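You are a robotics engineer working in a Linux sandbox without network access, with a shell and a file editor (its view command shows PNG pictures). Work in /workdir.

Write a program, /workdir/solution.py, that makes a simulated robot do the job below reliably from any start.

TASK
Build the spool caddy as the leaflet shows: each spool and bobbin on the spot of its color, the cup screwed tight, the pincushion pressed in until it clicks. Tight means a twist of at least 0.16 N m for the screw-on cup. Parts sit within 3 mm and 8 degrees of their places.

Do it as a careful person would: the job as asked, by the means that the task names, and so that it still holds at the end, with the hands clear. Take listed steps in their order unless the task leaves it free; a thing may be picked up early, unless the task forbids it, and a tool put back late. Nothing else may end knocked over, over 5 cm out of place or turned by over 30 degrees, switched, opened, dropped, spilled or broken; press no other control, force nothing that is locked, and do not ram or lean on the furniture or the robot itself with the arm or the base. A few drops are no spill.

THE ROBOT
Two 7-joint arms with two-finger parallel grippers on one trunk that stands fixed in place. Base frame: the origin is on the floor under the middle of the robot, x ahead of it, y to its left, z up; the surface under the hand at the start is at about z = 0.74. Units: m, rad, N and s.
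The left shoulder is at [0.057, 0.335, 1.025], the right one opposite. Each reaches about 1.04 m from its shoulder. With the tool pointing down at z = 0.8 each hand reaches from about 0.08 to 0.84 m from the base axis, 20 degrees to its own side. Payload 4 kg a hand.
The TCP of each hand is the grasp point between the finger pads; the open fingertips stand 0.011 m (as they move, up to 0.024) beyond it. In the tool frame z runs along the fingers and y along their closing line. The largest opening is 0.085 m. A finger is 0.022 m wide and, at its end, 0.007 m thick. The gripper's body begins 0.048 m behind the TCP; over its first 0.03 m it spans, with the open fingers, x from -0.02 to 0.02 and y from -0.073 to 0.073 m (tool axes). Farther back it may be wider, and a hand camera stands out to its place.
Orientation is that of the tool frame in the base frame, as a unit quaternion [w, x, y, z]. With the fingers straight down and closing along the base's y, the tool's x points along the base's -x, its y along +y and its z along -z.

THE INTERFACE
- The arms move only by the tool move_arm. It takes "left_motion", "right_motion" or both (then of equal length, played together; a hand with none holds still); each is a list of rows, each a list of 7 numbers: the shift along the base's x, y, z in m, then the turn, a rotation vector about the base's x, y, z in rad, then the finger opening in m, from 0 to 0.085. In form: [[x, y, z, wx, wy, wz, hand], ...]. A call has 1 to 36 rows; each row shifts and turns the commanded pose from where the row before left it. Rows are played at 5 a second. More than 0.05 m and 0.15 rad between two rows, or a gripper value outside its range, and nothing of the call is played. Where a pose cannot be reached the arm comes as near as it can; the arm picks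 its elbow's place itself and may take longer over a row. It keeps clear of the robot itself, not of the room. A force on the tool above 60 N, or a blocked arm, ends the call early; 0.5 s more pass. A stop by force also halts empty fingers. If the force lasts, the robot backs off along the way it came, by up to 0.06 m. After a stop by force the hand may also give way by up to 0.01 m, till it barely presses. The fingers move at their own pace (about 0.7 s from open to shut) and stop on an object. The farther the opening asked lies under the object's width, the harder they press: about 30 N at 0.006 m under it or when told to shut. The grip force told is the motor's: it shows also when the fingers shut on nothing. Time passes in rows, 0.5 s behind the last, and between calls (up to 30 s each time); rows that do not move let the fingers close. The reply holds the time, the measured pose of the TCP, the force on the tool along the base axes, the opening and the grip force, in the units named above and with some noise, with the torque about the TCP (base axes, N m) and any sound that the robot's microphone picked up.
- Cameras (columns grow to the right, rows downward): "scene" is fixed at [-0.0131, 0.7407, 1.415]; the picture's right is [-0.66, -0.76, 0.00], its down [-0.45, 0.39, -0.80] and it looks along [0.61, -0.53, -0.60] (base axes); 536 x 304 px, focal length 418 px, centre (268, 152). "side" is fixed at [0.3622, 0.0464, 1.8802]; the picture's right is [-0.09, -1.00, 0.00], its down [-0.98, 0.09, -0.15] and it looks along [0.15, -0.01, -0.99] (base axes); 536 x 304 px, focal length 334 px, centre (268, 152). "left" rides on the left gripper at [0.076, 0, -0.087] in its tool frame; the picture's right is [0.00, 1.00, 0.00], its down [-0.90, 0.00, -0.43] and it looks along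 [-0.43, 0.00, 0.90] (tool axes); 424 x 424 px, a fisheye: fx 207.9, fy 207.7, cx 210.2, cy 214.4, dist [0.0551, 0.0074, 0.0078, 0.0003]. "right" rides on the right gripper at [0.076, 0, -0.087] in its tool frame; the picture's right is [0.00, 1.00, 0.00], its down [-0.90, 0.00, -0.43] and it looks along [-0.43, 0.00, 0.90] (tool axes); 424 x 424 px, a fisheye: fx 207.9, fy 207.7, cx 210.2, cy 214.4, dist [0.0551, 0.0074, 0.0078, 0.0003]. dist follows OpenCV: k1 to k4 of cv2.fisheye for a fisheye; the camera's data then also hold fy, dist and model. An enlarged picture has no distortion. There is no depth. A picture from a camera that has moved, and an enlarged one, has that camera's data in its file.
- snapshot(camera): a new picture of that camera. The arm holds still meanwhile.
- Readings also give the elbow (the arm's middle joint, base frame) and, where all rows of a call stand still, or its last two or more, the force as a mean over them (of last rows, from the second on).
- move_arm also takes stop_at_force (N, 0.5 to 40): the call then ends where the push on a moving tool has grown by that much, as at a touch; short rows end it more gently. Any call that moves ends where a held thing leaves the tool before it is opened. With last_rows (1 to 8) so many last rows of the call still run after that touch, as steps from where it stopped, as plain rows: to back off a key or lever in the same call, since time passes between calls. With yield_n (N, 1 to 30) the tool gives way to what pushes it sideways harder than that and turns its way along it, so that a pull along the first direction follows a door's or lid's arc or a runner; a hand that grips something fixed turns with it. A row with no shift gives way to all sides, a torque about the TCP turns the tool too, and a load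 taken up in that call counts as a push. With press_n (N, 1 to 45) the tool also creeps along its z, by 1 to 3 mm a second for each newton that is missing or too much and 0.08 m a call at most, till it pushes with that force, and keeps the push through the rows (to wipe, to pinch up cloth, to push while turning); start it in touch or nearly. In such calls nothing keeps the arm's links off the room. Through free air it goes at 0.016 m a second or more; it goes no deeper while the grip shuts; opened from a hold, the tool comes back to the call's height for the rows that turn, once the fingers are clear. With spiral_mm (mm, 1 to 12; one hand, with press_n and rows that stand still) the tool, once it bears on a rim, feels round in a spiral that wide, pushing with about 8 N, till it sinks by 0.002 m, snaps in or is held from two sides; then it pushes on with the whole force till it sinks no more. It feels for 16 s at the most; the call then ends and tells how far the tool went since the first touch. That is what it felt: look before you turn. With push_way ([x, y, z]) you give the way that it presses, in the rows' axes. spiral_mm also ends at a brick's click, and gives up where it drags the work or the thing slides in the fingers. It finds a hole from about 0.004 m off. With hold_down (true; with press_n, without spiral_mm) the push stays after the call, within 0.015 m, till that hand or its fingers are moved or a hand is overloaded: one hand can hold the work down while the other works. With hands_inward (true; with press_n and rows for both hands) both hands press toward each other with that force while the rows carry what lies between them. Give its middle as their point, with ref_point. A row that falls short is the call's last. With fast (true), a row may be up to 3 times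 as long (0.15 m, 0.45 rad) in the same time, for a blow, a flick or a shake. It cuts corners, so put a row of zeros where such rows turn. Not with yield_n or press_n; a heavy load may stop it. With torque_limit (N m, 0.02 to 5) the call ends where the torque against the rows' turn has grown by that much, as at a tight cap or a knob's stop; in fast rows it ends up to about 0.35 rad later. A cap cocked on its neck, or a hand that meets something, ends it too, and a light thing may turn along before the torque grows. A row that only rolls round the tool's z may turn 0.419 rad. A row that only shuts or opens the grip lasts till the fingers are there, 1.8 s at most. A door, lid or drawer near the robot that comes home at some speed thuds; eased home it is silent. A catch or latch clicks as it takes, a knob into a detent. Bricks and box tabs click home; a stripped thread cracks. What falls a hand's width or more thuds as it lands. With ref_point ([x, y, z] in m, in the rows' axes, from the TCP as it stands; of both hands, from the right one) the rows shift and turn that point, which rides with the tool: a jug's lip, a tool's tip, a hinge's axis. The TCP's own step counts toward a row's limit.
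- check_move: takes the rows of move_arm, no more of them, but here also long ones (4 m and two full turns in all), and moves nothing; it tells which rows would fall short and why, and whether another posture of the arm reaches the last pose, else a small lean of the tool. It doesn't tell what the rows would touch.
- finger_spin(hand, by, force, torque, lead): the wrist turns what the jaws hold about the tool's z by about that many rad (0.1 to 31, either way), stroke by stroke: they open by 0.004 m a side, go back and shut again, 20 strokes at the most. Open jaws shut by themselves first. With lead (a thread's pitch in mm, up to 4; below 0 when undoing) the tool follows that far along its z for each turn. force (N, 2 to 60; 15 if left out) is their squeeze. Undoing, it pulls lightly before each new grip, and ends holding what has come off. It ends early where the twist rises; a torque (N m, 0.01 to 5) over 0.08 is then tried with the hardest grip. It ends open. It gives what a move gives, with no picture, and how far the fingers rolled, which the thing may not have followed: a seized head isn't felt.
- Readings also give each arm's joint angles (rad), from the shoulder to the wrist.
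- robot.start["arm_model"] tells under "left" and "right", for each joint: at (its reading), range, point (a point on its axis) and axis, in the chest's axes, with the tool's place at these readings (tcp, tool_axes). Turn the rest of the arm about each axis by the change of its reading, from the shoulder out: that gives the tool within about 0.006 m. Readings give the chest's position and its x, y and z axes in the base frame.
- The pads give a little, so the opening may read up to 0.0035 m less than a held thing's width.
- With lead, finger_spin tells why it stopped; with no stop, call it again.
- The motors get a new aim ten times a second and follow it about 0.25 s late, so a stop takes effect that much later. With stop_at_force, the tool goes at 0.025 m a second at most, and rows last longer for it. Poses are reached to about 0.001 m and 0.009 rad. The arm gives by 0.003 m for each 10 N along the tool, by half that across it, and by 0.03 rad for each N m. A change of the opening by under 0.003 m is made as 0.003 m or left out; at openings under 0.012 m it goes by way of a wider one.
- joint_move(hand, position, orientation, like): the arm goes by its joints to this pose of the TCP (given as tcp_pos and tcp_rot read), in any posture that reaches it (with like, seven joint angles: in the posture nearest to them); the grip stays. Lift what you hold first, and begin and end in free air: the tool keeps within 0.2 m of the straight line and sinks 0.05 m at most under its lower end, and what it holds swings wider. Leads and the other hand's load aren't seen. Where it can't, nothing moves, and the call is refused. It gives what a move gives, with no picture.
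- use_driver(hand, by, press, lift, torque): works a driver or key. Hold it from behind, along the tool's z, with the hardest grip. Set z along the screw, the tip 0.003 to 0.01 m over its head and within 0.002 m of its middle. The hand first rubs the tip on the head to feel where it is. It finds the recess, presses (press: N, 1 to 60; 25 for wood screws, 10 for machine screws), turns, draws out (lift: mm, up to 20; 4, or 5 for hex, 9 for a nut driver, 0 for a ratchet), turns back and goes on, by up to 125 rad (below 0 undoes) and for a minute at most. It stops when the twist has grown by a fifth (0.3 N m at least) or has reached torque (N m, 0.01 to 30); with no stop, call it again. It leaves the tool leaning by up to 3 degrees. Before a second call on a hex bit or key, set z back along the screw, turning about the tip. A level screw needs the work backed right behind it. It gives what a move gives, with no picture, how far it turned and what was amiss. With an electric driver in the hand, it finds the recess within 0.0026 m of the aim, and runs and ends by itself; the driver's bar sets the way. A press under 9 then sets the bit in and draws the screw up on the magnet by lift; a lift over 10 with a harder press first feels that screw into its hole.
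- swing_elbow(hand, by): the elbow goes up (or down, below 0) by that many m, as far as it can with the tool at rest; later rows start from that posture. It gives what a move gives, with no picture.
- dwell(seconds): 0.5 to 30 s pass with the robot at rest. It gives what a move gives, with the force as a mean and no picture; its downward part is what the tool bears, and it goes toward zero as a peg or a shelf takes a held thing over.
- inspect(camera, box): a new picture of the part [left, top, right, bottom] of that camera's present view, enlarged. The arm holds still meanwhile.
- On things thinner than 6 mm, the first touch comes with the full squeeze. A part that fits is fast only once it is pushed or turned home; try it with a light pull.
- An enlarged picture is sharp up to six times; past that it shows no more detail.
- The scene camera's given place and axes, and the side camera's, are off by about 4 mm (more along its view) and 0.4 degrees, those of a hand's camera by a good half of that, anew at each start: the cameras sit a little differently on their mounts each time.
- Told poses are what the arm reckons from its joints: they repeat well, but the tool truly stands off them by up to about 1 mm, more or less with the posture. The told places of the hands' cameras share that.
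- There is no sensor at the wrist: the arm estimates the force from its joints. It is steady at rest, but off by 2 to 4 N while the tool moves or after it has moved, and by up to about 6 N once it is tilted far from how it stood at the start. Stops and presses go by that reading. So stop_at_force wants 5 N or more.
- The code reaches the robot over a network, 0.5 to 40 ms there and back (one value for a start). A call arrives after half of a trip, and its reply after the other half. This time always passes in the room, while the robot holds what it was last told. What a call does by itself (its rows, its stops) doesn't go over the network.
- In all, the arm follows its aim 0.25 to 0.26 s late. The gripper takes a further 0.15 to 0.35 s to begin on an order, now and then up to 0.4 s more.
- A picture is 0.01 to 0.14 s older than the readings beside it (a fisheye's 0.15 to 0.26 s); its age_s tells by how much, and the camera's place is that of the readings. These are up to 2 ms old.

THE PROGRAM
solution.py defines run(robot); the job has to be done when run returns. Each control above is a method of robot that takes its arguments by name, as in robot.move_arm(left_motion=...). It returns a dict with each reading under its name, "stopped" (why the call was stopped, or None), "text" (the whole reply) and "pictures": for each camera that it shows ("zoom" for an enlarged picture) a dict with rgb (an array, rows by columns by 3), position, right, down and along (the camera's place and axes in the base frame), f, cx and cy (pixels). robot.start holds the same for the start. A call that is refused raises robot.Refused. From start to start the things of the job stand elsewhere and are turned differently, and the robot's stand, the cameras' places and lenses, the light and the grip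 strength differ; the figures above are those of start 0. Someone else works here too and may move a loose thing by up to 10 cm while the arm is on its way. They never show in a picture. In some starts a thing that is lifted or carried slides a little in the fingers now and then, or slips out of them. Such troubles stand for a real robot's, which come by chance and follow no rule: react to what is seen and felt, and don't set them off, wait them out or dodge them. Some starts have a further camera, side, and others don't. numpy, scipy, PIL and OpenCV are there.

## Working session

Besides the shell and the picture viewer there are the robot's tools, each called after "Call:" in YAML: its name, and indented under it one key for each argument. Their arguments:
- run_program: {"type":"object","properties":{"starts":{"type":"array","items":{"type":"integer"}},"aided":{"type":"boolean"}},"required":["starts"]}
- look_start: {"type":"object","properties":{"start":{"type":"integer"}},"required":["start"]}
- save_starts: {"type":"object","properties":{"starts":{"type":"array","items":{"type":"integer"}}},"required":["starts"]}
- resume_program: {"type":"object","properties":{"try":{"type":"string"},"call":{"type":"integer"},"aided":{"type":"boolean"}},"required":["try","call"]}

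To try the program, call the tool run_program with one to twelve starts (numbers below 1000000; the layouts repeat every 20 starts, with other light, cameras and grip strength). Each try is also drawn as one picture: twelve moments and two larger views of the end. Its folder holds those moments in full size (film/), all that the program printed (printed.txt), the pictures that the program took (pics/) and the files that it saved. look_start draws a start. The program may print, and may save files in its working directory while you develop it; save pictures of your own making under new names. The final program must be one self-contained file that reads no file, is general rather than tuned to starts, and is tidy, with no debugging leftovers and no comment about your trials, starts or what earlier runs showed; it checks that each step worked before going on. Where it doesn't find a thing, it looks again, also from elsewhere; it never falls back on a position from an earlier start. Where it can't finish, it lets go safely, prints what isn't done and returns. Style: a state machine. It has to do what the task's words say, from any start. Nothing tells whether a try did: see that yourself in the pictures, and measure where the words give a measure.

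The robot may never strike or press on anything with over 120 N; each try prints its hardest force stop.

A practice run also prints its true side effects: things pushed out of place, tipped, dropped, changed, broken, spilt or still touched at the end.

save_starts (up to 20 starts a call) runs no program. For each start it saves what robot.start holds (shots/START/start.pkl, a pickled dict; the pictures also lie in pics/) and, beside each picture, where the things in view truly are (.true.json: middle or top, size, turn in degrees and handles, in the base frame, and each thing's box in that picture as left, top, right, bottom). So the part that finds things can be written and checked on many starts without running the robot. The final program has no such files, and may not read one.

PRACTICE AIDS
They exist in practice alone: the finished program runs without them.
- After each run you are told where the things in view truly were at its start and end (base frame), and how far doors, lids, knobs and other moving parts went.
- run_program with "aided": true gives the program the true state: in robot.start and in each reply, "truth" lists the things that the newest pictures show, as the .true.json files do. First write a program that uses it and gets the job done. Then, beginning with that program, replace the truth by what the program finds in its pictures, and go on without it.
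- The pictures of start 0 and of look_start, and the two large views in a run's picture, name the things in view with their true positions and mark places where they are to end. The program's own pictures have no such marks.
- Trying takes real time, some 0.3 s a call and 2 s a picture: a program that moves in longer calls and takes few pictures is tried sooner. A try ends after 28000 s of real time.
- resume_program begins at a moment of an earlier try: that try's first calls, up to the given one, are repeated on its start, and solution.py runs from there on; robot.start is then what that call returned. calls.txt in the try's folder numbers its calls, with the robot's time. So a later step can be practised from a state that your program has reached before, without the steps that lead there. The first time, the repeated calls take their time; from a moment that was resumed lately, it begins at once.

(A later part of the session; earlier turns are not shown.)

```bash
cd /workdir && cat src/b_view* src/c_find* src/c_measure*
```

```text
def camera_axes(picture):
    u, _, vt = np.linalg.svd(np.column_stack([picture["right"], picture["down"], picture["along"]]))
    return u @ vt


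class View:
    """A picture with its camera, corrected for how the camera sits on its mount."""

    def __init__(self, picture, mount):
        self.picture, self.rgb = picture, picture["rgb"]
        self.told_axes, self.told_place = camera_axes(picture), np.array(picture["position"], float)
        self.centre = np.array([picture["cx"], picture["cy"]]) - 0.5
        self.focal = np.array([picture["f"], picture.get("fy", picture["f"])])
        self.fisheye = picture.get("model") == "fisheye"
        self.remount(mount)

    def remount(self, mount):
        self.place = self.told_place + self.told_axes @ mount[:3]
        self.axes = self.told_axes @ turn(mount[3:])
        return self

    def lens_radius(self, angle):
        return angle * np.polyval([*self.picture["dist"][::-1], 1], angle ** 2)

    def project(self, points):
        seen = (points - self.place) @ self.axes
        if not self.fisheye:
            return self.centre + self.focal * seen[..., :2] / seen[..., 2:]
        off = np.maximum(np.hypot(seen[..., :1], seen[..., 1:2]), 1e-9)
        radius = self.lens_radius(np.arctan2(off, seen[..., 2:]))
        return self.centre + self.focal * seen[..., :2] * radius / off

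    def rays(self, pixels):
        flat = (pixels - self.centre) / self.focal
        radius = np.linalg.norm(flat, axis=-1, keepdims=True)
        angles = np.linspace(0, 1.5, 300)
        angle = np.interp(radius, self.lens_radius(angles), angles) if self.fisheye else np.arctan(radius)
        return np.concatenate([unit(flat) * np.sin(angle), np.cos(angle)], -1) @ self.axes.T

    def on_level(self, pixels, height):
        """Where the rays of these pixels meet a level plane."""
        rays = self.rays(pixels)
        return self.place + rays * (height - self.place[2]) / np.minimum(rays[..., 2:], -1e-3)


# ---------------------------------------------------------------- finding things by their colours

# hue from and to in degrees, and the strengths at which a paint begins, is full and ends
PAINTS = {
    "red": (-14, 25, 0.2, 0.42, 9), "purple": (40, 80, 0.13, 0.3, 9), "blue": (96, 150, 0.17, 0.3, 9),
    "green": (165, 240, 0.08, 0.2, 9), "yellow": (-100, -72, 0.15, 0.4, 9),
    "wood": (-105, -42, 0.07, 0.16, 0.7), "walnut": (-55, 30, 0.07, 0.16, 0.6),
    "paper": (75, 135, 0.03, 0.09, 0.4),
}
LIKE_ENOUGH = 0.33


def ramp(x, zero, one):
    return np.clip((x - zero) / (one - zero), 0, 1)


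def chroma(rgb):
    logs = np.log(rgb + 4.0)
    return np.stack([logs[..., 0] - logs[..., 1], logs[..., 2] - logs[..., 1]], -1)


def table_tint(views):
    """The colour that the table has for one camera."""
    spread = np.stack(np.meshgrid(np.linspace(0.34, 0.95, 40), np.linspace(-0.55, 0.55, 70), [TABLE]), -1)
    samples = []
    for view in views:
        u, v = view.project(spread.reshape(-1, 3)).round().astype(int).T
        clear = (u > 40) & (u < 384) & (v > 40) & (v < 235)
        samples.append(view.rgb[v[clear], u[clear]])
    samples = np.concatenate(samples)
    return np.median(chroma(samples[samples.max(1) < 248]), axis=0)


class Painted:
    """A wide picture sorted into paints, with a mask of what is still open to explanation."""

    def __init__(self, view, tint):
        self.view = view
        rgb = cv2.GaussianBlur(view.rgb.astype(np.float32), (0, 0), 0.7)
        colour = chroma(rgb) - tint
        hue, strength = np.degrees(np.arctan2(colour[..., 1], colour[..., 0])), np.hypot(*colour.T).T
        self.paint = {}
        for name, (low, high, begins, full, ends) in PAINTS.items():
            outside = np.abs((hue - (low + high) / 2 + 180) % 360 - 180) - (high - low) / 2
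            self.paint[name] = (ramp(outside, 10, 0) * ramp(strength, begins, full)
                                * ramp(strength, 1.3 * ends, ends))
        daylight = rgb[..., 0] / (cv2.medianBlur(view.rgb[..., 0].copy(), 41) + 1.0)
        self.paint["green"] *= ramp(daylight, 1.35, 1.1)
        light = rgb[..., 1] / np.median(rgb[60:230, 60:-60, 1])
        self.paint["table"] = ramp(strength, 0.22, 0.12) * ramp(light, 0.4, 0.55)
        black = (light < 0.42) & (strength < 0.35)
        black[:225], black[-1] = False, True
        patches = cv2.connectedComponents(black.astype(np.uint8))[1]
        hand = cv2.dilate((patches == patches[-1, 0]).astype(np.uint8), np.ones((7, 7), np.uint8))
        self.open = (hand == 0) & (cv2.erode(light, np.ones((3, 3), np.uint8)) > 0.08)
        self.open[0] = self.open[330:] = self.open[:, [0, -1]] = False

    def cover(self, points):
        """Takes the outline of these points out of further searches."""
        if ((points - self.view.place) @ self.view.axes[:, 2]).min() > 0:
            hull = cv2.convexHull(self.view.project(points).round().astype(np.int32))
            self.open &= cv2.fillConvexPoly(np.zeros(self.open.shape, np.uint8), hull, 1) == 0

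    def sums(self, paint, points):
        """How much of a paint lies at the points, and what share of them is in view."""
        u, v = np.moveaxis(self.view.project(points).round().astype(int), -1, 0)
        u, v = np.clip(u, 0, self.open.shape[1] - 1), np.clip(v, 0, self.open.shape[0] - 1)
        seen = self.open[v, u]
        return np.array([(self.paint[paint][v, u] * seen).mean(-1), seen.mean(-1)])


def rectangle(half_x, half_y, count=8):
    along = np.linspace(-0.95, 0.95, count)
    sides = [(x, y) for edge in (-1, 1) for step in along for x, y in ((edge, step), (step, edge))]
    return np.array([(x * half_x, y * half_y, 0) for x, y in sides])


def on_leaflet(margin):
    flat = rectangle(0.5 + margin / 0.3, LEAFLET.radius * MM + margin)
    return (0.5 + flat[:, :1]) * LEAFLET_SLOPE + flat * [0, 1, 0]


def flat_pattern(kind):
    """(paint, points that show it, points that do not) in the thing's own frame."""
    if kind is LEAFLET:
        return [("paper", np.concatenate([on_leaflet(-0.006), on_leaflet(-0.014)]),
                 np.concatenate([on_leaflet(0.006), on_leaflet(0.014)]))]
    if kind is RACK:
        top = RACK.height * MM * UP
        inside = np.concatenate([rectangle(0.087, 0.021), rectangle(0.087, 0.021) + top])
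        return [("wood", inside, np.concatenate([rectangle(0.096, 0.031), rectangle(0.096, 0.031) + top]))]
    return [(colour, ring(0.65 * radius, 0, 8, middle), ring(1.4 * radius, 0, 8, middle))
            for colour, (middle, radius) in zip(COLOURS, spots(kind))]


def solid_pattern(thing, eye, feet, axes):
    """Points inside and just outside the outline that a cylinder has for this eye."""
    radius, low, high = np.array(thing.kind.bulk) * MM
    middle = feet + axes * (low + high) / 2
    sight = unit(middle - eye)
    across = unit(np.cross(sight, axes) + 1e-9)
    angles = (np.arange(14)[:, None] + 0.5) * 2 * np.pi / 14
    out = across[:, None] * np.cos(angles) + np.cross(across, sight)[:, None] * np.sin(angles)
    axes = axes[:, None]
    edge = (axes * np.clip(1.5 * np.sin(angles), -1, 1) * (high - low) / 2
            + radius * unit(out - axes * dot(out, axes)[..., None]))
    middle = middle[:, None]
    return [(thing.colour, np.concatenate([middle + 0.55 * edge, middle + 0.85 * edge], 1),
             middle + edge + out * (2 * MM + 0.012 * np.linalg.norm(middle - eye, axis=-1, keepdims=True)))]


def likeness(thing, pictures, feet, yaws, lying=False):
    """How well the pictures show the thing at each supposed place: about 0.7 where it is."""
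    totals = 0
    for picture in pictures:
        if thing.kind.bulk:
            axes = level(yaws) if lying else np.broadcast_to(UP, feet.shape)
            pattern = solid_pattern(thing, picture.view.place, feet, axes)
        else:
            pattern = [(paint, placed(inside, feet, yaws), placed(outside, feet, yaws))
                       for paint, inside, outside in flat_pattern(thing.kind)]
        totals = totals + np.array([[picture.sums(paint, inside), picture.sums(paint, outside),
                                     picture.sums("table", outside)]
                                    for paint, inside, outside in pattern])
    shares = totals[:, :, 0] / (totals[:, :, 1] + 0.08 * len(pictures))
    on_table = ramp(shares[0, 2], 0.1, 0.45) if thing.kind.bulk else 1
    return (shares[:, 0] - shares[:, 1]).mean(0) * on_table


def grid(*axes):
    return np.stack(np.meshgrid(*axes, indexing="ij"), -1).reshape(-1, len(axes))


def search(thing, pictures, near=None, reach=0.13):
    """The place on the table where the pictures show the thing best: (likeness, foot, yaw)."""
    kind = thing.kind
    step = 0.012 if kind in (LEAFLET, RACK, BASE) else 0.006
    places = grid(np.arange(0.28, 1.02, step), np.arange(-0.78, 0.74, step), [TABLE])
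    yaws = (np.zeros(1) if kind.bulk else np.arange(-0.4, 0.41, 0.08) if kind is LEAFLET
            else np.arange(0, np.pi if kind is RACK else 2 * np.pi, np.pi / 15))
    if near is not None:
        places = places[np.linalg.norm((places - near)[:, :2], axis=1) < reach]
    guesses = np.column_stack([np.repeat(places, len(yaws), 0), np.tile(yaws, len(places))])
    if kind.bulk:
        marks = [(thing.colour, ring(0.6 * kind.bulk[0] * MM, np.mean(kind.bulk[1:]) * MM, 3))]
    else:
        marks = [(paint, inside[::len(inside) // 4 + 1]) for paint, inside, _ in flat_pattern(kind)[::3]]
    for keep, (paint, points) in zip((6000, 1500), marks):
        hints = sum(picture.sums(paint, placed(points, guesses[:, :3], guesses[:, 3])) for picture in pictures)
        guesses = guesses[np.argsort(-hints[0] / (hints[1] + 0.08 * len(pictures)))[:keep]]
    for scale in (0.5, 0.25, 0.12, 0):
        scores = likeness(thing, pictures, guesses[:, :3], guesses[:, 3])
        best = guesses[np.argsort(-scores)[:12]]
        nudges = grid(*[[-1, 0, 1]] * 2, [0], [0] if kind.bulk else [-1, 0, 1])
        guesses = (best[:, None] + nudges * scale * [step, step, 0, np.ptp(yaws[:2])]).reshape(-1, 4)
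    return scores.max(), best[0, :3], best[0, 3]


def hull_points(thing):
    """Points whose outline is that of the thing."""
    kind = thing.kind
    if kind is LEAFLET:
        return placed(on_leaflet(0.004), thing.foot, thing.yaw)
    if kind is RACK:
        top = rectangle(0.091, 0.027, 20)
        return placed(np.concatenate([top, top + RACK.height * MM * UP]), thing.foot, thing.yaw)
    heights = {DECK: (0, DECK_PLATE), ROD: (ROD.profile[0][1] * MM, ROD.height * MM)}.get(kind, (0, kind.height * MM))
    return thing.point(np.concatenate([ring(kind.radius * MM + MM, height, 20) for height in heights]))


def is_gone(thing, pictures):
    """Whether the pictures show bare table where the thing should stand."""
    points = hull_points(thing)
    inside = points.mean(0) + (points - points.mean(0)) * (0.5 if thing.kind.bulk else 0.8)
    bare, seen = sum(picture.sums("table", inside) for picture in pictures)
    return (seen > 0.6 and bare > (0.6 if thing.kind.bulk else 0.15) * seen
            and search(thing, pictures, thing.foot, 0.01)[0] < 0.2)


def find_all(things, pictures):
    """Places the things, the surest first, and returns those that the pictures do not show."""
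    missing = []
    for kinds in ((LEAFLET,), (BASE,), (DECK,), (RACK,), (CUSHION, CUP, COLUMN, SPOOL), (BOBBIN,)):
        found = {thing: search(thing, pictures) for thing in things if thing.kind in kinds}
        while found:
            thing = max(found, key=lambda t: found[t][0])
            score, foot, yaw = found.pop(thing)
            if likeness(thing, pictures, foot[None], np.array([yaw]))[0] < score - 0.1:
                found[thing] = search(thing, pictures)
            elif score < LIKE_ENOUGH:
                missing.append(thing)
            else:
                thing.foot, thing.yaw, thing.axis = foot, yaw, UP
                for picture in pictures:
                    picture.cover(hull_points(thing))
    return missing


# ---------------------------------------------------------------- measuring things by their edges

def contours(thing, eye):
    """Points on the edges that this eye sees of the thing, and their directions, in its own frame."""
    kind = thing.kind
    eye = (eye - thing.foot) @ thing.frame()
    circles = [(height * MM * UP, radius * MM) for radius, height in kind.rims]
    points, ways = [], []
    for middle, radius in circles + (spots(kind) if kind in (BASE, DECK) else []):
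        around = np.linspace(0, 2 * np.pi, int(np.clip(7 * radius / MM, 18, 40)), endpoint=False)
        points.append(middle + radius * level(around))
        ways.append(level(around + np.pi / 2))
    if not kind.profile:
        return np.concatenate(points), np.concatenate(ways)
    radii, heights = np.array(kind.profile).T * MM
    stations = np.arange(heights[0] + MM, heights[-1], max(np.ptp(heights) / 24, 1.5 * MM))[:, None]
    widths, wider = (np.interp(stations + rise, heights, radii) for rise in (0, 1e-5))
    slopes = (wider - widths) / 1e-5
    cosines = (widths + slopes * (eye[2] - stations)) / (math.hypot(*eye[:2]) + 1e-9)
    grazed = np.abs(cosines[:, 0]) < 0.9
    for side in (-1, 1):
        out = level(math.atan2(eye[1], eye[0]) + side * np.arccos(cosines[grazed, 0]))
        points.append(widths[grazed] * out + stations[grazed] * UP)
        ways.append(unit(slopes[grazed] * out + UP))
    points, ways = np.concatenate(points), np.concatenate(ways)
    sights = points[:, None] + unit(eye - points)[:, None] * np.arange(1, 100, 1.5)[:, None] * MM
    solid = np.interp(sights[..., 2], heights, radii, left=0, right=0) - 0.2 * MM
    seen = (np.hypot(sights[..., 0], sights[..., 1]) > solid).all(1) & (points[:, 2] >= thing.sunk)
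    return points[seen], ways[seen]


def sample(image, pixels):
    pixels = pixels.astype(np.float32)
    return cv2.remap(image, pixels[..., 0], pixels[..., 1], cv2.INTER_LINEAR, borderMode=cv2.BORDER_REPLICATE)


def shades(view, blur):
    return cv2.GaussianBlur(np.sqrt(view.rgb / np.float32(view.rgb.mean())), (0, 0), blur)


def edge_tensor(view, blur):
    image = shades(view, blur)
    gx, gy = (cv2.Sobel(image, cv2.CV_32F, *order) * blur / 8 for order in ((1, 0), (0, 1)))
    return np.stack([dot(gx, gx), dot(gx, gy), dot(gy, gy)], -1)


def edge_support(tensor, pixels, normals):
    """For each set of pixels: how much edge runs through them across their normals."""
    tensor, (nx, ny) = sample(tensor, pixels), normals.T
    across = dot(tensor, np.stack([nx * nx, 2 * nx * ny, ny * ny], -1))
    along = tensor[..., 0] + tensor[..., 2] - across
    return ((across - along) / (across + along + 0.03 ** 2)).mean(-1)


def nearest_edges(image, pixels, normals, reach):
    """How far along each normal the strongest edge lies, and how steep it is."""
    steps = np.arange(-reach - 1.5, reach + 1.6, 0.5)
    lines = pixels[:, None] + steps[:, None] * normals[:, None]
    aside = normals[:, None, ::-1] * [1, -1]
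    shade = sum(sample(image, lines + k * aside) for k in (-2, 0, 2)) / 3
    slope = np.linalg.norm(shade[:, 4:] - shade[:, :-4], axis=-1) / 2
    before, here, after = slope[:, :-2], slope[:, 1:-1], slope[:, 2:]
    peaks = here * (here >= before) * (here > after) * (1 - 0.4 * np.abs(steps[3:-3]) / reach)
    best = np.arange(len(pixels)), peaks.argmax(1)
    bend = np.minimum(before[best] - 2 * here[best] + after[best], -1e-9)
    offsets = steps[3:-3][best[1]] + np.clip(0.25 * (before[best] - after[best]) / bend, -0.5, 0.5)
    return offsets, peaks[best]


@dataclass
class Measurement:
    thing: Thing
    quality: float      # share of the expected edges that are there
    view: View
    points: np.ndarray  # the edges that were found: in the thing's frame, in the picture, and their normals
    pixels: np.ndarray
    normals: np.ndarray


class Fit:
    """Lays a thing's edges on those of an enlarged picture.

    Each freedom is a shift and a turn about the pivot by which the thing is likely to be off.
    It is searched through to 2.5 times that size.
    """

    def __init__(self, view, thing, freedoms, pivot=None):
        self.view, self.thing, self.freedoms = view, thing, np.array(freedoms)
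        self.pivot = thing.foot if pivot is None else pivot
        self.image, self.tensors = shades(view, 1.0), {}

    def moved(self, amounts):
        motion = amounts @ self.freedoms
        return self.thing.moved(motion[:3], turn(motion[3:]), self.pivot)

    def outline(self, amounts):
        """The edge points that are in the picture, their pixels, their normals and how the freedoms move them."""
        view, guess = self.view, self.moved(amounts)
        points, ways = contours(guess, view.place)
        pixels = view.project(guess.point(points))
        normals = unit(view.project(guess.point(points + 1e-4 * ways)) - pixels)[:, ::-1] * [1, -1]
        slopes = np.array([view.project(self.moved(amounts + 0.1 * step).point(points)) - pixels
                           for step in np.eye(len(amounts))]) * 10
        inside = ((pixels > 3) & (pixels < view.rgb.shape[0] - 4)).all(1)
        if inside.sum() < 20:
            raise Trouble(f"the {self.thing} is out of the picture")
        return points[inside], pixels[inside], normals[inside], slopes[:, inside]

    def candidates(self, amounts, span, most, keep):
        """The best peaks of edge support in a grid of at most so many trials round these amounts."""
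        _, pixels, normals, slopes = self.outline(amounts)
        sweeps, step = span * np.percentile(np.abs(dot(slopes, normals)), 80, axis=1), 2.0
        while np.prod(2 * np.round(sweeps / step) + 1) > most:
            step *= 1.1
        counts = np.round(sweeps / step)
        cells = grid(*[np.arange(-count, count + 1) for count in counts])
        trials, blur = cells * span / np.maximum(counts, 1), round(min(0.6 * step, 5), 1)
        if blur not in self.tensors:
            self.tensors[blur] = edge_tensor(self.view, blur)
        support = edge_support(self.tensors[blur], pixels + np.tensordot(trials, slopes, 1), normals)
        support -= 0.004 * dot(trials, trials)
        for _ in range(keep):
            best = np.argmax(support)
            support[np.abs(cells - cells[best]).max(1) < 1.5] = -np.inf
            yield amounts + trials[best]

    def refined(self, amounts):
        """Least squares from these amounts on: (merit, measurement)."""
        amounts = next(self.candidates(amounts, 0.3, 400, 1))
        for reach in (4, 3, 2):
            points, pixels, normals, slopes = self.outline(amounts)
            offsets, steepness = nearest_edges(self.image, pixels, normals, reach)
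            pulls, change = dot(slopes, normals).T, np.zeros(len(amounts))
            for _ in range(6):
                misses = offsets - pulls @ change
                weights = ramp(steepness, 0.004, 0.02) / (1 + (misses / 0.7) ** 2) / 1.5 ** 2
                change = np.linalg.solve(pulls.T @ (weights[:, None] * pulls) + np.eye(len(amounts)),
                                         pulls.T @ (weights * offsets) - amounts)
            amounts = amounts + change
        good = (np.abs(misses) < 1.5) & (steepness > 0.008)
        found = Measurement(self.moved(amounts), good.mean(), self.view, points[good],
                            (pixels + offsets[:, None] * normals)[good], normals[good])
        return found.quality - 0.008 * amounts @ amounts, found

    def best(self):
        unmoved = np.zeros(len(self.freedoms))
        starts = [unmoved, *self.candidates(unmoved, 2.5, 20000, 6)]
        return max(map(self.refined, starts), key=lambda result: result[0])[1]


def measure(view, thing, freedoms, pivot=None):
    return Fit(view, thing, freedoms, pivot).best()


def shift(way, size):
    return np.concatenate([size * MM * np.asarray(way, float), np.zeros(3)])


def spin(axis, size):
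    return np.concatenate([np.zeros(3), size * np.asarray(axis, float)])


def camera_mount(measurements):
    """How a hand's camera sits, from measurements of the base with the hand turned differently.

    Returns the mount's shift and turn, and the base.
    """
    base = measurements[0].thing
    doubts = np.concatenate([[0.01, 0.01, 0.0003, 0.1], [0.003] * 3, [0.005] * 3,
                             np.tile([0.0003] * 3 + [0.0007] * 3, len(measurements))])

    def standing(x):
        return replace(base, foot=np.array([*base.foot[:2], TABLE]) + x[:3], yaw=base.yaw + x[3], axis=UP)

    def misses(scaled):
        x = scaled * doubts
        return np.concatenate([scaled] + [
            dot(m.view.remount(x[4:10] + own).project(standing(x).point(m.points)) - m.pixels, m.normals) / 0.6
            for m, own in zip(measurements, x[10:].reshape(-1, 6))])

    x = least_squares(misses, np.zeros(len(doubts))).x * doubts
    return x[4:10], standing(x)
```

```bash
cd /workdir && cat src/d_a_shape.py src/d_hand.py src/e_plan.py src/f_scene.py
```

```text
def hand_balls(opening):
    """The hand as balls (x, y, z, radius) in the tool frame."""
    half, tip = opening / 2 / MM, fingertip(opening) / MM
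    finger = [(x, half + 3.2, tip - 4.5, 4.5) for x in (-7, 0, 7)]
    finger += [(x, half + 6.5, tip - back, 7) for x in (-5, 5) for back in (16, 28)]
    for share in (0, 0.5, 1):
        finger.append((0, (1 - share) * (half + 14) + share * 60, (1 - share) * (tip - 46) - share * 75, 14))
        finger += [(x, (1 - share) * (half + 7) + share * 14, (1 - share) * (tip - 46) - share * 62, 7)
                   for x in (-13, 13)]
    body = [(0, 0, -78, 30), (0, 0, -135, 44), (0, 0, -215, 50), (0, 0, -300, 56), (-42, 0, -98, 21),
            (80, 0, -97, 22), (55, -24, -149, 27), (55, 24, -149, 27)]
    return np.array(finger + [(x, -y, z, r) for x, y, z, r in finger] + body) * MM


class Hand:
    """One arm with its gripper and its camera."""

    UPPER_ARM, FOREARM, SPAN, WRIST_TO_TCP = 0.4208, 0.3143, 0.718, 0.3095
    CAMERA_AT = np.array([0.076, 0.0, -0.087])

    def __init__(self, robot, name, readings):
        self.robot, self.name, self.readings = robot, name, readings
        self.side = 1 if name == "left" else -1
        self.shoulder = np.array([0.06, 0.33 * self.side, readings["chest position"][2]])
        self.opening = 0.085
        self.load = None    # the held part in the tool frame
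        self.mount = np.zeros(6)
        self.lens = robot.start["pictures"][name]
        self.lens_axes = self.tool_axes().T @ camera_axes(self.lens)
        self.pose, self.axes = self.measured(), self.tool_axes()

    def read(self, what):
        return np.array(self.readings[f"{self.name}_{what}"], float)

    def tool_axes(self):
        w, x, y, z = self.read("tcp_rot")
        return Rotation.from_quat([x, y, z, w]).as_matrix()

    def measured(self):
        """The pose as read, with the heading counted along the wrist's range of turning."""
        at, axes = self.read("tcp_pos"), self.tool_axes()
        forearm = at - self.WRIST_TO_TCP * axes[:, 2] - self.read("elbow")
        rough = math.atan2(forearm[1], forearm[0]) - self.side * self.read("joint angles")[6]
        heading = rough + wrap(math.atan2(axes[0, 1], -axes[1, 1]) - rough)
        return np.array([*at, heading, math.atan2(axes[2, 0], -axes[2, 2])])

    def bearing(self, place):
        return math.atan2(place[1] - self.shoulder[1], place[0] - self.shoulder[0])

    def elbow_and_wrist(self, poses):
        """Both from the shoulder, with the elbow as high as it goes."""
        wrist = poses[..., :3] - self.WRIST_TO_TCP * frames(poses)[..., 2] - self.shoulder
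        span, way = np.linalg.norm(wrist, axis=-1, keepdims=True), unit(wrist)
        along = (self.UPPER_ARM ** 2 - self.FOREARM ** 2 + span ** 2) / (2 * span)
        rise = np.sqrt(np.maximum(self.UPPER_ARM ** 2 - along ** 2, 0))
        return way * along + unit(UP - way * way[..., 2:]) * rise, wrist

    def ease(self, poses):
        """Room left to the nearest joint limit or singular posture: below 0 a pose is not used."""
        axes = frames(poses)
        elbow, wrist = self.elbow_and_wrist(poses)
        span, forearm = np.linalg.norm(wrist, axis=-1), unit(wrist - elbow)
        hinge = unit(np.cross(axes[..., 2], forearm))
        bend = np.arccos(np.clip(dot(forearm, axes[..., 2]), -1, 1))
        twist = np.arccos(np.clip(dot(hinge, unit(np.cross(wrist, UP))), -1, 1))
        roll = np.arccos(np.clip(dot(hinge, axes[..., 1]), -1, 1))
        across = np.minimum(self.side * poses[..., 1], self.side * (wrist + self.shoulder)[..., 1])
        return np.min([(self.SPAN - span) * 10, (span - 0.28) * 10, (across + 0.3) * 10, bend - 0.35,
                       1.9 - bend, 1.4 - twist, 2.6 - roll], axis=0)

    def within_reach(self, poses):
        """The poses, drawn in towards the shoulder as far as they have to be."""
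        wrist = self.elbow_and_wrist(poses)[1]
        out = np.linalg.norm(wrist[..., :2], axis=-1, keepdims=True)
        excess = np.maximum(out - np.sqrt(self.SPAN ** 2 - wrist[..., 2:] ** 2), 0)
        return poses - excess / out * np.concatenate([wrist[..., :2], 0 * wrist], -1)

    def balls(self):
        balls = hand_balls(max(self.opening, float(self.read("opening"))))
        return balls if self.load is None else np.vstack([balls, load_balls(self.load)])

    def grips(self, kind):
        return abs(self.read("opening") - kind.grip_width * MM) < 3.5 * MM and self.read("grip_force") > 8

    def holding(self):
        """The held part as it stands now."""
        return self.load.moved(self.read("tcp_pos"), self.tool_axes(), np.zeros(3))

    def load_tilt(self):
        """The tilt of the hand at which the held part is upright."""
        return math.atan2(self.load.axis[0], -self.load.axis[2])

    def poses_for(self, foot, headings):
        """The poses in which the held part stands upright on this place."""
        poses = np.zeros(np.shape(headings) + (5,))
        poses[..., 3], poses[..., 4] = headings, self.load_tilt()
        poses[..., :3] = foot - frames(poses) @ self.load.foot
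        return poses

    def call(self, control, **arguments):
        reply = getattr(self.robot, control)(**arguments)
        self.readings.update(reply, heard=reply.get("heard"))
        return reply

    def move(self, *waypoints, opening=None, step=0.045, rest=1, **stops):
        """Goes through the waypoints in straight lines; returns why it was stopped, or None."""
        if opening is not None:
            self.opening = float(np.clip(opening, 0, 0.085))
        path = through([self.pose, *waypoints, *[waypoints[-1]] * rest], step, 0.14)
        path[:, :3] = path[0, :3] + (path[:, :3] - path[0, :3]).round(4)
        rows, axes = [], self.axes
        for shift, aim in zip(np.diff(path[:, :3], axis=0), frames(path[1:])):
            spin = Rotation.from_matrix(aim @ axes.T).as_rotvec()
            spin = spin.round(3) * (np.linalg.norm(spin) > 0.001)
            rows.append([*shift.round(4).tolist(), *spin.tolist(), self.opening])
            axes = turn(spin) @ axes
        for first in range(0, len(rows), 36):
            reply = self.call("move_arm", **{f"{self.name}_motion": rows[first:first + 36]}, **stops)
            if reply["stopped"]:
                self.pose, self.axes = self.measured(), self.tool_axes()
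                return reply["stopped"]
        self.pose, self.axes = path[-1], axes
        return None

    def go(self, *waypoints, **options):
        """A move through free air, which has to arrive."""
        stopped = self.move(*waypoints, **options)
        if stopped:
            raise Trouble(f"the {self.name} arm was stopped: {stopped}")
        off = self.measured() - self.pose
        if np.linalg.norm(off[:3]) > 1.3 * MM or np.linalg.norm(off[3:]) > 0.012:
            self.pose, self.axes = self.measured(), self.tool_axes()
        else:
            self.pose = self.pose + 0.3 * np.array([*off[:3], 0, 0])
        if np.linalg.norm(off[:3]) > 20 * MM or np.linalg.norm(off[3:]) > 0.1:
            raise Trouble(f"the {self.name} arm fell short of its pose")

    def raise_elbow(self):
        missing = self.shoulder[2] + self.elbow_and_wrist(self.pose)[0][2] - self.read("elbow")[2]
        if missing > 0.02:
            self.call("swing_elbow", hand=self.name, by=float(missing))

    def look(self):
        return View(self.robot.snapshot(camera=self.name)["pictures"][self.name], self.mount)

    def expected_view(self):
        """The camera as it stands now, without taking a picture."""
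        axes = self.tool_axes()
        right, down, along = (axes @ self.lens_axes).T
        position = self.read("tcp_pos") + axes @ self.CAMERA_AT
        return View({**self.lens, "position": position, "right": right, "down": down, "along": along},
                    self.mount)

    def zoom(self, points):
        """An enlarged picture that holds these points."""
        pixels = self.expected_view().project(points)
        size = self.lens["rgb"].shape[0]
        half = int(np.clip(np.ptp(pixels, axis=0).max() / 2 + 8, size / 12, size / 2))
        u, v = np.clip((pixels.min(0) + pixels.max(0)) / 2, half, size - half).astype(int).tolist()
        reply = self.robot.inspect(camera=self.name, box=[u - half, v - half, u + half, v + half])
        return View(reply["pictures"]["zoom"], self.mount)


# ---------------------------------------------------------------- keeping clear and choosing grips

TILTS = (0.0, 0.12, 0.25, 0.4, 0.55, 0.7, 0.85, -0.2, -0.4)
HEADINGS = np.linspace(-2.55, 2.55, 35)
TRAVEL_GAP, WORK_GAP, LIFT, MAY_BE_MOVED = 20 * MM, 3 * MM, 70 * MM, 0.1
NOTHING = np.array([9, 9, 0, 0])


def posts(thing):
    """The thing as upright posts (x, y, radius, top) that stand on the table."""
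    kind = thing.kind
    if kind is LEAFLET:
        spread = grid(np.linspace(0.1, 1, 7), np.linspace(-0.198, 0.198, 17))
        own = np.column_stack([spread[:, :1] * LEAFLET_SLOPE + spread[:, 1:] * [0, 1, 0] + 0.025 * UP,
                               np.full(len(spread), 0.02)])
    elif kind is RACK:
        own = np.array([(x, 0, RACK.height * MM, 0.028) for x in np.linspace(-0.07, 0.07, 7)])
    elif kind is BASE:
        own = np.array([(0, 0, k.height * MM, k.radius * MM) for k in (BASE, ROD)])
    elif kind is DECK:
        own = np.array([(0, 0, DECK_PLATE, DECK.radius * MM), (0, 0, DECK.height * MM, DECK.grip_width / 2 * MM)]
                       + [(*(middle + BOBBIN.entry * MM * UP), 2.5 * MM) for middle, _ in spots(DECK)])
    else:
        own = np.array([(0, 0, height * MM, kind.radius * MM) for height in np.linspace(0, kind.height, 4)])
    at = thing.point(own[:, :3])
    return np.column_stack([at[:, :2], own[:, 3], at[:, 2] + own[:, 3] * math.hypot(*thing.axis[:2])])


def load_balls(thing):
    """A held thing as balls, from its place in the tool frame."""
    kind = thing.kind
    size = min(kind.radius, kind.height / 2) * MM
    rims = [ring(kind.radius * MM - size, height, 1 if size == kind.radius * MM else 10)
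            for height in np.linspace(size / 2, kind.height * MM - size, 3)]
    centres = thing.point(np.concatenate(rims))
    return np.column_stack([centres, np.full(len(centres), size)])


def ball_gaps(poses, balls, obstacles):
    """Level and upright distances from each ball's centre to each obstacle, for each pose."""
    centres = poses[..., None, :3] + balls[:, :3] @ frames(poses).swapaxes(-1, -2)
    apart = np.linalg.norm(centres[..., None, :2] - obstacles[:, :2], axis=-1) - obstacles[:, 2]
    return np.maximum(apart, 0), centres[..., None, 2] - obstacles[:, 3]


def clearance(poses, balls, obstacles):
    apart, above = ball_gaps(poses, balls, obstacles)
    return (np.hypot(apart, np.maximum(above, 0)) - balls[:, 3:]).min((-1, -2))


def clear_height(poses, balls, obstacles, gap=TRAVEL_GAP):
    """The lowest height of the TCP at which each pose keeps this gap to everything."""
    apart, above = ball_gaps(poses, balls, np.vstack([obstacles, [0, 0, 9, TABLE]]))
    room = (balls[:, 3:] + gap) ** 2 - apart ** 2
    return poses[..., 2] + np.where(room > 0, np.sqrt(np.abs(room)) - above, -1).max((-1, -2))


def at_height(poses, height):
    raised = np.array(poses, float)
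    raised[..., 2] = height
    return raised


def grip_poses(kind, foot, headings, tilt):
    """The hand on an upright part. A tilted hand takes it with the low corners of its pads."""
    poses = np.zeros(np.shape(headings) + (5,))
    poses[..., 3], poses[..., 4] = headings, tilt
    axes, corner = frames(poses), np.clip(16 * tilt, -7, 7) * MM
    height = kind.tips_at * MM + (11 * MM - abs(corner)) * abs(math.sin(tilt))
    poses[..., :3] = foot + height * UP + corner * axes[..., 0] - fingertip(kind.grip_width * MM) * axes[..., 2]
    return poses


def in_tool_frame(thing, position, axes):
    return thing.moved(-position, axes.T, position)


def open_to(kind):
    """The opening with which the fingers go round a part."""
    return (kind.grip_width + (10 if kind in (PIN, DECK, BOBBIN) else 14)) * MM


def above(poses, balls, obstacles):
    """The poses, raised until the hand is free to travel."""
    return at_height(poses, np.maximum(clear_height(poses, balls, obstacles), poses[..., 2] + LIFT))


def pose_costs(hand, poses, kind, foot, obstacles):
    """How awkward each pose on a part is, with the way down to it; infinite where it won't do."""
    costs = np.full(len(poses), np.inf)
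    usable = hand.ease(poses) > 0
    poses, balls = poses[usable], hand_balls(open_to(kind))
    if not len(poses):
        return costs
    near = np.vstack([obstacles[np.linalg.norm(obstacles[:, :2] - foot[:2], axis=1) < 0.35], NOTHING])
    gap = clearance(poses, balls, np.vstack([near[near[:, 3] > foot[2] + 2 * MM], NOTHING]))
    gap[clear_height(poses, balls, near, MM) > poses[:, 2]] = 0
    raised = at_height(poses, np.maximum(above(poses, balls, near)[:, 2], poses[:, 2] + kind.entry * MM + TRAVEL_GAP))
    ease = np.minimum(hand.ease(poses), hand.ease(raised))
    costs[usable] = np.where((ease > 0) & (gap > WORK_GAP),
                             ramp(ease, 0.7, 0) ** 2 + 3 * ramp(gap, 18 * MM, 0) ** 2 + 1.2 * np.abs(poses[:, 4])
                             + 0.03 * np.abs(poses[:, 3] - hand.bearing(foot)), np.inf)
    return costs


def crossing(hand, goal, obstacles):
    """The lowest way over everything to a pose; the hand straightens up for it where it has to."""
    start, balls = hand.pose, hand.balls()
    upright = np.array([1, 1, 1, 1, 0])
    for corners in ([start, goal], [start, start * upright, goal * upright, goal]):
        line = straight = through(corners, 0.015, 0.14)
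        for _ in range(2):
            needed = clear_height(line, balls, obstacles)
            if (line[:, 2] < needed).any():
                line = at_height(straight, np.maximum(straight[:, 2], needed.max()))
            line = hand.within_reach(line)
        if hand.ease(line).min() > -0.1:
            break
    return line


def viewpoint(hand, pose, thing, obstacles):
    """A place over the pose from which the camera sees the thing at a slant, past the fingers."""
    balls = hand.balls()
    poses = above(pose - np.arange(0, 0.15, 0.015)[:, None] * [*level(pose[3]), 0, 0], balls, obstacles)
    poses[:, 2] = np.maximum.accumulate(poses[:, 2])
    costs = np.linspace(0, 0.3, len(poses)) + 20 * np.maximum(-hand.ease(poses), 0)
    balls = balls[balls[:, 2] > -0.045]
    for i, axes in enumerate(frames(poses)):
        sights = (hull_points(thing) - poses[i, :3]) @ axes - hand.CAMERA_AT
        to_balls = balls[:, :3] - hand.CAMERA_AT
        beside = np.linalg.norm(np.cross(unit(sights)[:, None], to_balls), axis=-1) - balls[:, 3]
        slant = np.linalg.norm((axes @ unit(sights.mean(0)))[:2])
        hidden = np.maximum(ramp(beside.min(1), 6 * MM, 0), ramp(unit(sights) @ hand.lens_axes[:, 2], 0.72, 0.6))
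        costs[i] += 3 * hidden.mean() + ramp(slant, 0.28, 0.1)
    return poses[np.argmin(costs)]


@dataclass
class Plan:
    hand: Hand
    pick: np.ndarray
    cost: float


def plan_transfer(hands, thing, goal, obstacles):
    """The least awkward grip with which one hand takes the thing to the goal's place, or None."""
    kind, options = thing.kind, []
    for hand in hands:
        for tilt in TILTS:
            picks = grip_poses(kind, thing.foot, hand.bearing(thing.foot) + HEADINGS, tilt)
            puts = grip_poses(kind, goal.foot, hand.bearing(goal.foot) + HEADINGS, tilt)
            costs = pose_costs(hand, picks, kind, thing.foot, obstacles)[:, None]
            if np.isfinite(costs).any():
                costs = (costs + pose_costs(hand, puts, kind, goal.foot, obstacles)
                         + turning_costs(thing, goal, puts[:, 3] - picks[:, 3:4])).min(1)
                options.append(Plan(hand, picks[np.argmin(costs)], costs.min()))
    return min((plan for plan in options if np.isfinite(plan.cost)), key=lambda plan: plan.cost, default=None)


def turning_costs(thing, goal, turns):
    return 0.03 * np.abs(turns) + 0.8 * np.abs(wrap(thing.yaw + turns - goal.yaw)) * (thing.kind is DECK)


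def plan_put(hand, goal, obstacles):
    """The least awkward pose in which the held part stands on the goal's place, or None."""
    puts = hand.poses_for(goal.foot, hand.bearing(goal.foot) + np.linspace(*HEADINGS[[0, -1]], 171))
    costs = (pose_costs(hand, puts, goal.kind, goal.foot, obstacles)
             + turning_costs(hand.holding(), goal, puts[:, 3] - hand.pose[3]))
    return puts[np.argmin(costs)] if np.isfinite(costs.min()) else None


def plan_strokes(hands, kind, foot, obstacles):
    """The hand and the longest run of its poses round a part on the rod, by rising heading."""
    runs = []
    for hand in hands:
        for tilt in TILTS:
            poses = grip_poses(kind, foot, hand.bearing(foot) + HEADINGS, tilt)
            costs = pose_costs(hand, poses, kind, foot, obstacles)
            edges = np.flatnonzero(np.diff(np.concatenate([[0], costs < 1.9 + 1.2 * abs(tilt), [0]])))
            runs += [(min(last - first, 24) - 8 * costs[first:last].min(), hand, poses[first:last])
                     for first, last in edges.reshape(-1, 2) if last - first > 3]
    if not runs:
        raise Trouble(f"there is no room to turn the {kind.name}")
    return max(runs, key=lambda run: run[0])[1:]


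# ---------------------------------------------------------------- the map of the table

class Scene:
    """Where everything stands, and where each part belongs. A thing without a foot is lost."""

    def __init__(self):
        self.leaflet, self.base, self.rack = Thing(LEAFLET), Thing(BASE), Thing(RACK)
        self.column, self.deck = Thing(COLUMN, "walnut"), Thing(DECK)
        self.cup, self.cushion = Thing(CUP, "yellow"), Thing(CUSHION, "red")
        self.pins, self.spools, self.bobbins = ([Thing(kind, colour) for colour in COLOURS]
                                                for kind in (PIN, SPOOL, BOBBIN))
        self.steps = [self.pins, self.spools, [self.column], [self.deck], self.bobbins, [self.cup], [self.cushion]]
        self.parts = [part for step in self.steps for part in step]
        self.things = [self.leaflet, self.base, self.rack, *self.parts]
        self.slots = {pin: np.array([(i - 2) * RACK_PITCH, 0, (RACK.height - PIN.entry) * MM])
                      for i, pin in enumerate(self.pins)}

    def standing(self):
        return [thing for thing in self.things if thing.foot is not None]

    def on_table(self):
        """The things that stand on the table by themselves."""
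        return [thing for thing in self.things if not thing.fitted and thing not in self.slots]

    def seat(self, part):
        """The part as it stands in the finished caddy."""
        kind = part.kind
        if kind in (PIN, SPOOL, BOBBIN):
            carrier = self.deck if kind is BOBBIN else self.base
            foot = carrier.point(spots(carrier.kind)[COLOURS.index(part.colour)][0])
        else:
            stack = [BASE, COLUMN, DECK, CUP, CUSHION]
            foot = self.base.foot + sum(below.height for below in stack[:stack.index(kind)]) * MM * UP
        sunk = kind.entry * MM if kind in (PIN, CUSHION) else 0
        return replace(part, foot=foot - sunk * UP, axis=UP, yaw=self.base.yaw + DECK_TURN)

    def landmark(self, part):
        """What the part is aimed at."""
        if part.kind is PIN:
            return Thing(HOLE, foot=self.seat(part).foot + PIN.entry * MM * UP)
        if part.kind is SPOOL:
            return self.seat(self.pins[self.spools.index(part)])
        return {BOBBIN: self.deck, CUSHION: self.cup}.get(part.kind) or Thing(ROD, foot=self.base.foot)

    def move_base(self, to):
        """Takes the base to a new place on the map, with all that is on it."""
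        foot, spin = self.base.foot, turn(wrap(to.yaw - self.base.yaw) * UP)
        for thing in self.things:
            if thing.fitted or thing is self.base:
                thing.take_place_of(thing.moved((to.foot - foot) * [1, 1, 0], spin, foot))

    def lose(self, thing):
        """Marks what has to be looked for again."""
        thing = self.rack if thing in self.slots else self.base if thing.fitted else thing
        thing.doubted = True

    def update(self, pictures):
        """Looks for all that is lost, doubted or gone, and returns what the pictures do not show."""
        wanted = {thing: replace(thing) for thing in self.on_table()
                  if not thing.held and (thing.foot is None or thing.doubted or is_gone(thing, pictures))}
        for thing in self.standing():
            if thing not in wanted and not (self.base in wanted and thing.fitted) and thing.kind is not PIN:
                for picture in pictures:
                    picture.cover(hull_points(thing))
        missing = find_all(list(wanted.values()), pictures)
        for thing, found in wanted.items():
            if found in missing:
                continue
            thing.doubted = False
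            if thing is self.rack and thing.foot is not None:
                found.yaw = thing.yaw + wrap(2 * (found.yaw - thing.yaw)) / 2
            if thing is self.base and thing.foot is not None:
                self.move_base(found)
            thing.take_place_of(found)
        if self.rack.foot is not None:
            for pin, slot in self.slots.items():
                pin.foot, pin.axis = self.rack.point(slot), UP
        return [thing for thing, found in wanted.items() if found in missing]

    def obstacles(self, but=None, margin=0.0):
        """Posts for everything else; those of loose things are widened by the margin."""
        return np.vstack([NOTHING] + [posts(thing) + [0, 0, 0 if thing.fitted or thing is self.leaflet else margin, 0]
                                      for thing in self.standing() if thing is not but and not thing.held])

    def free_place(self, part):
        """The part on a clear patch of table that both hands reach."""
        places = grid(np.arange(0.38, 0.62, 0.02), np.arange(-0.3, 0.31, 0.02), [TABLE])
        obstacles = self.obstacles(part)
        room = (np.linalg.norm(places[:, None, :2] - obstacles[:, :2], axis=-1) - obstacles[:, 2]).min(1)
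        best = np.argmax(np.minimum(room, 0.09 + part.kind.radius * MM) - 0.1 * np.abs(places[:, 1]))
        return replace(part, foot=places[best], axis=UP)
```

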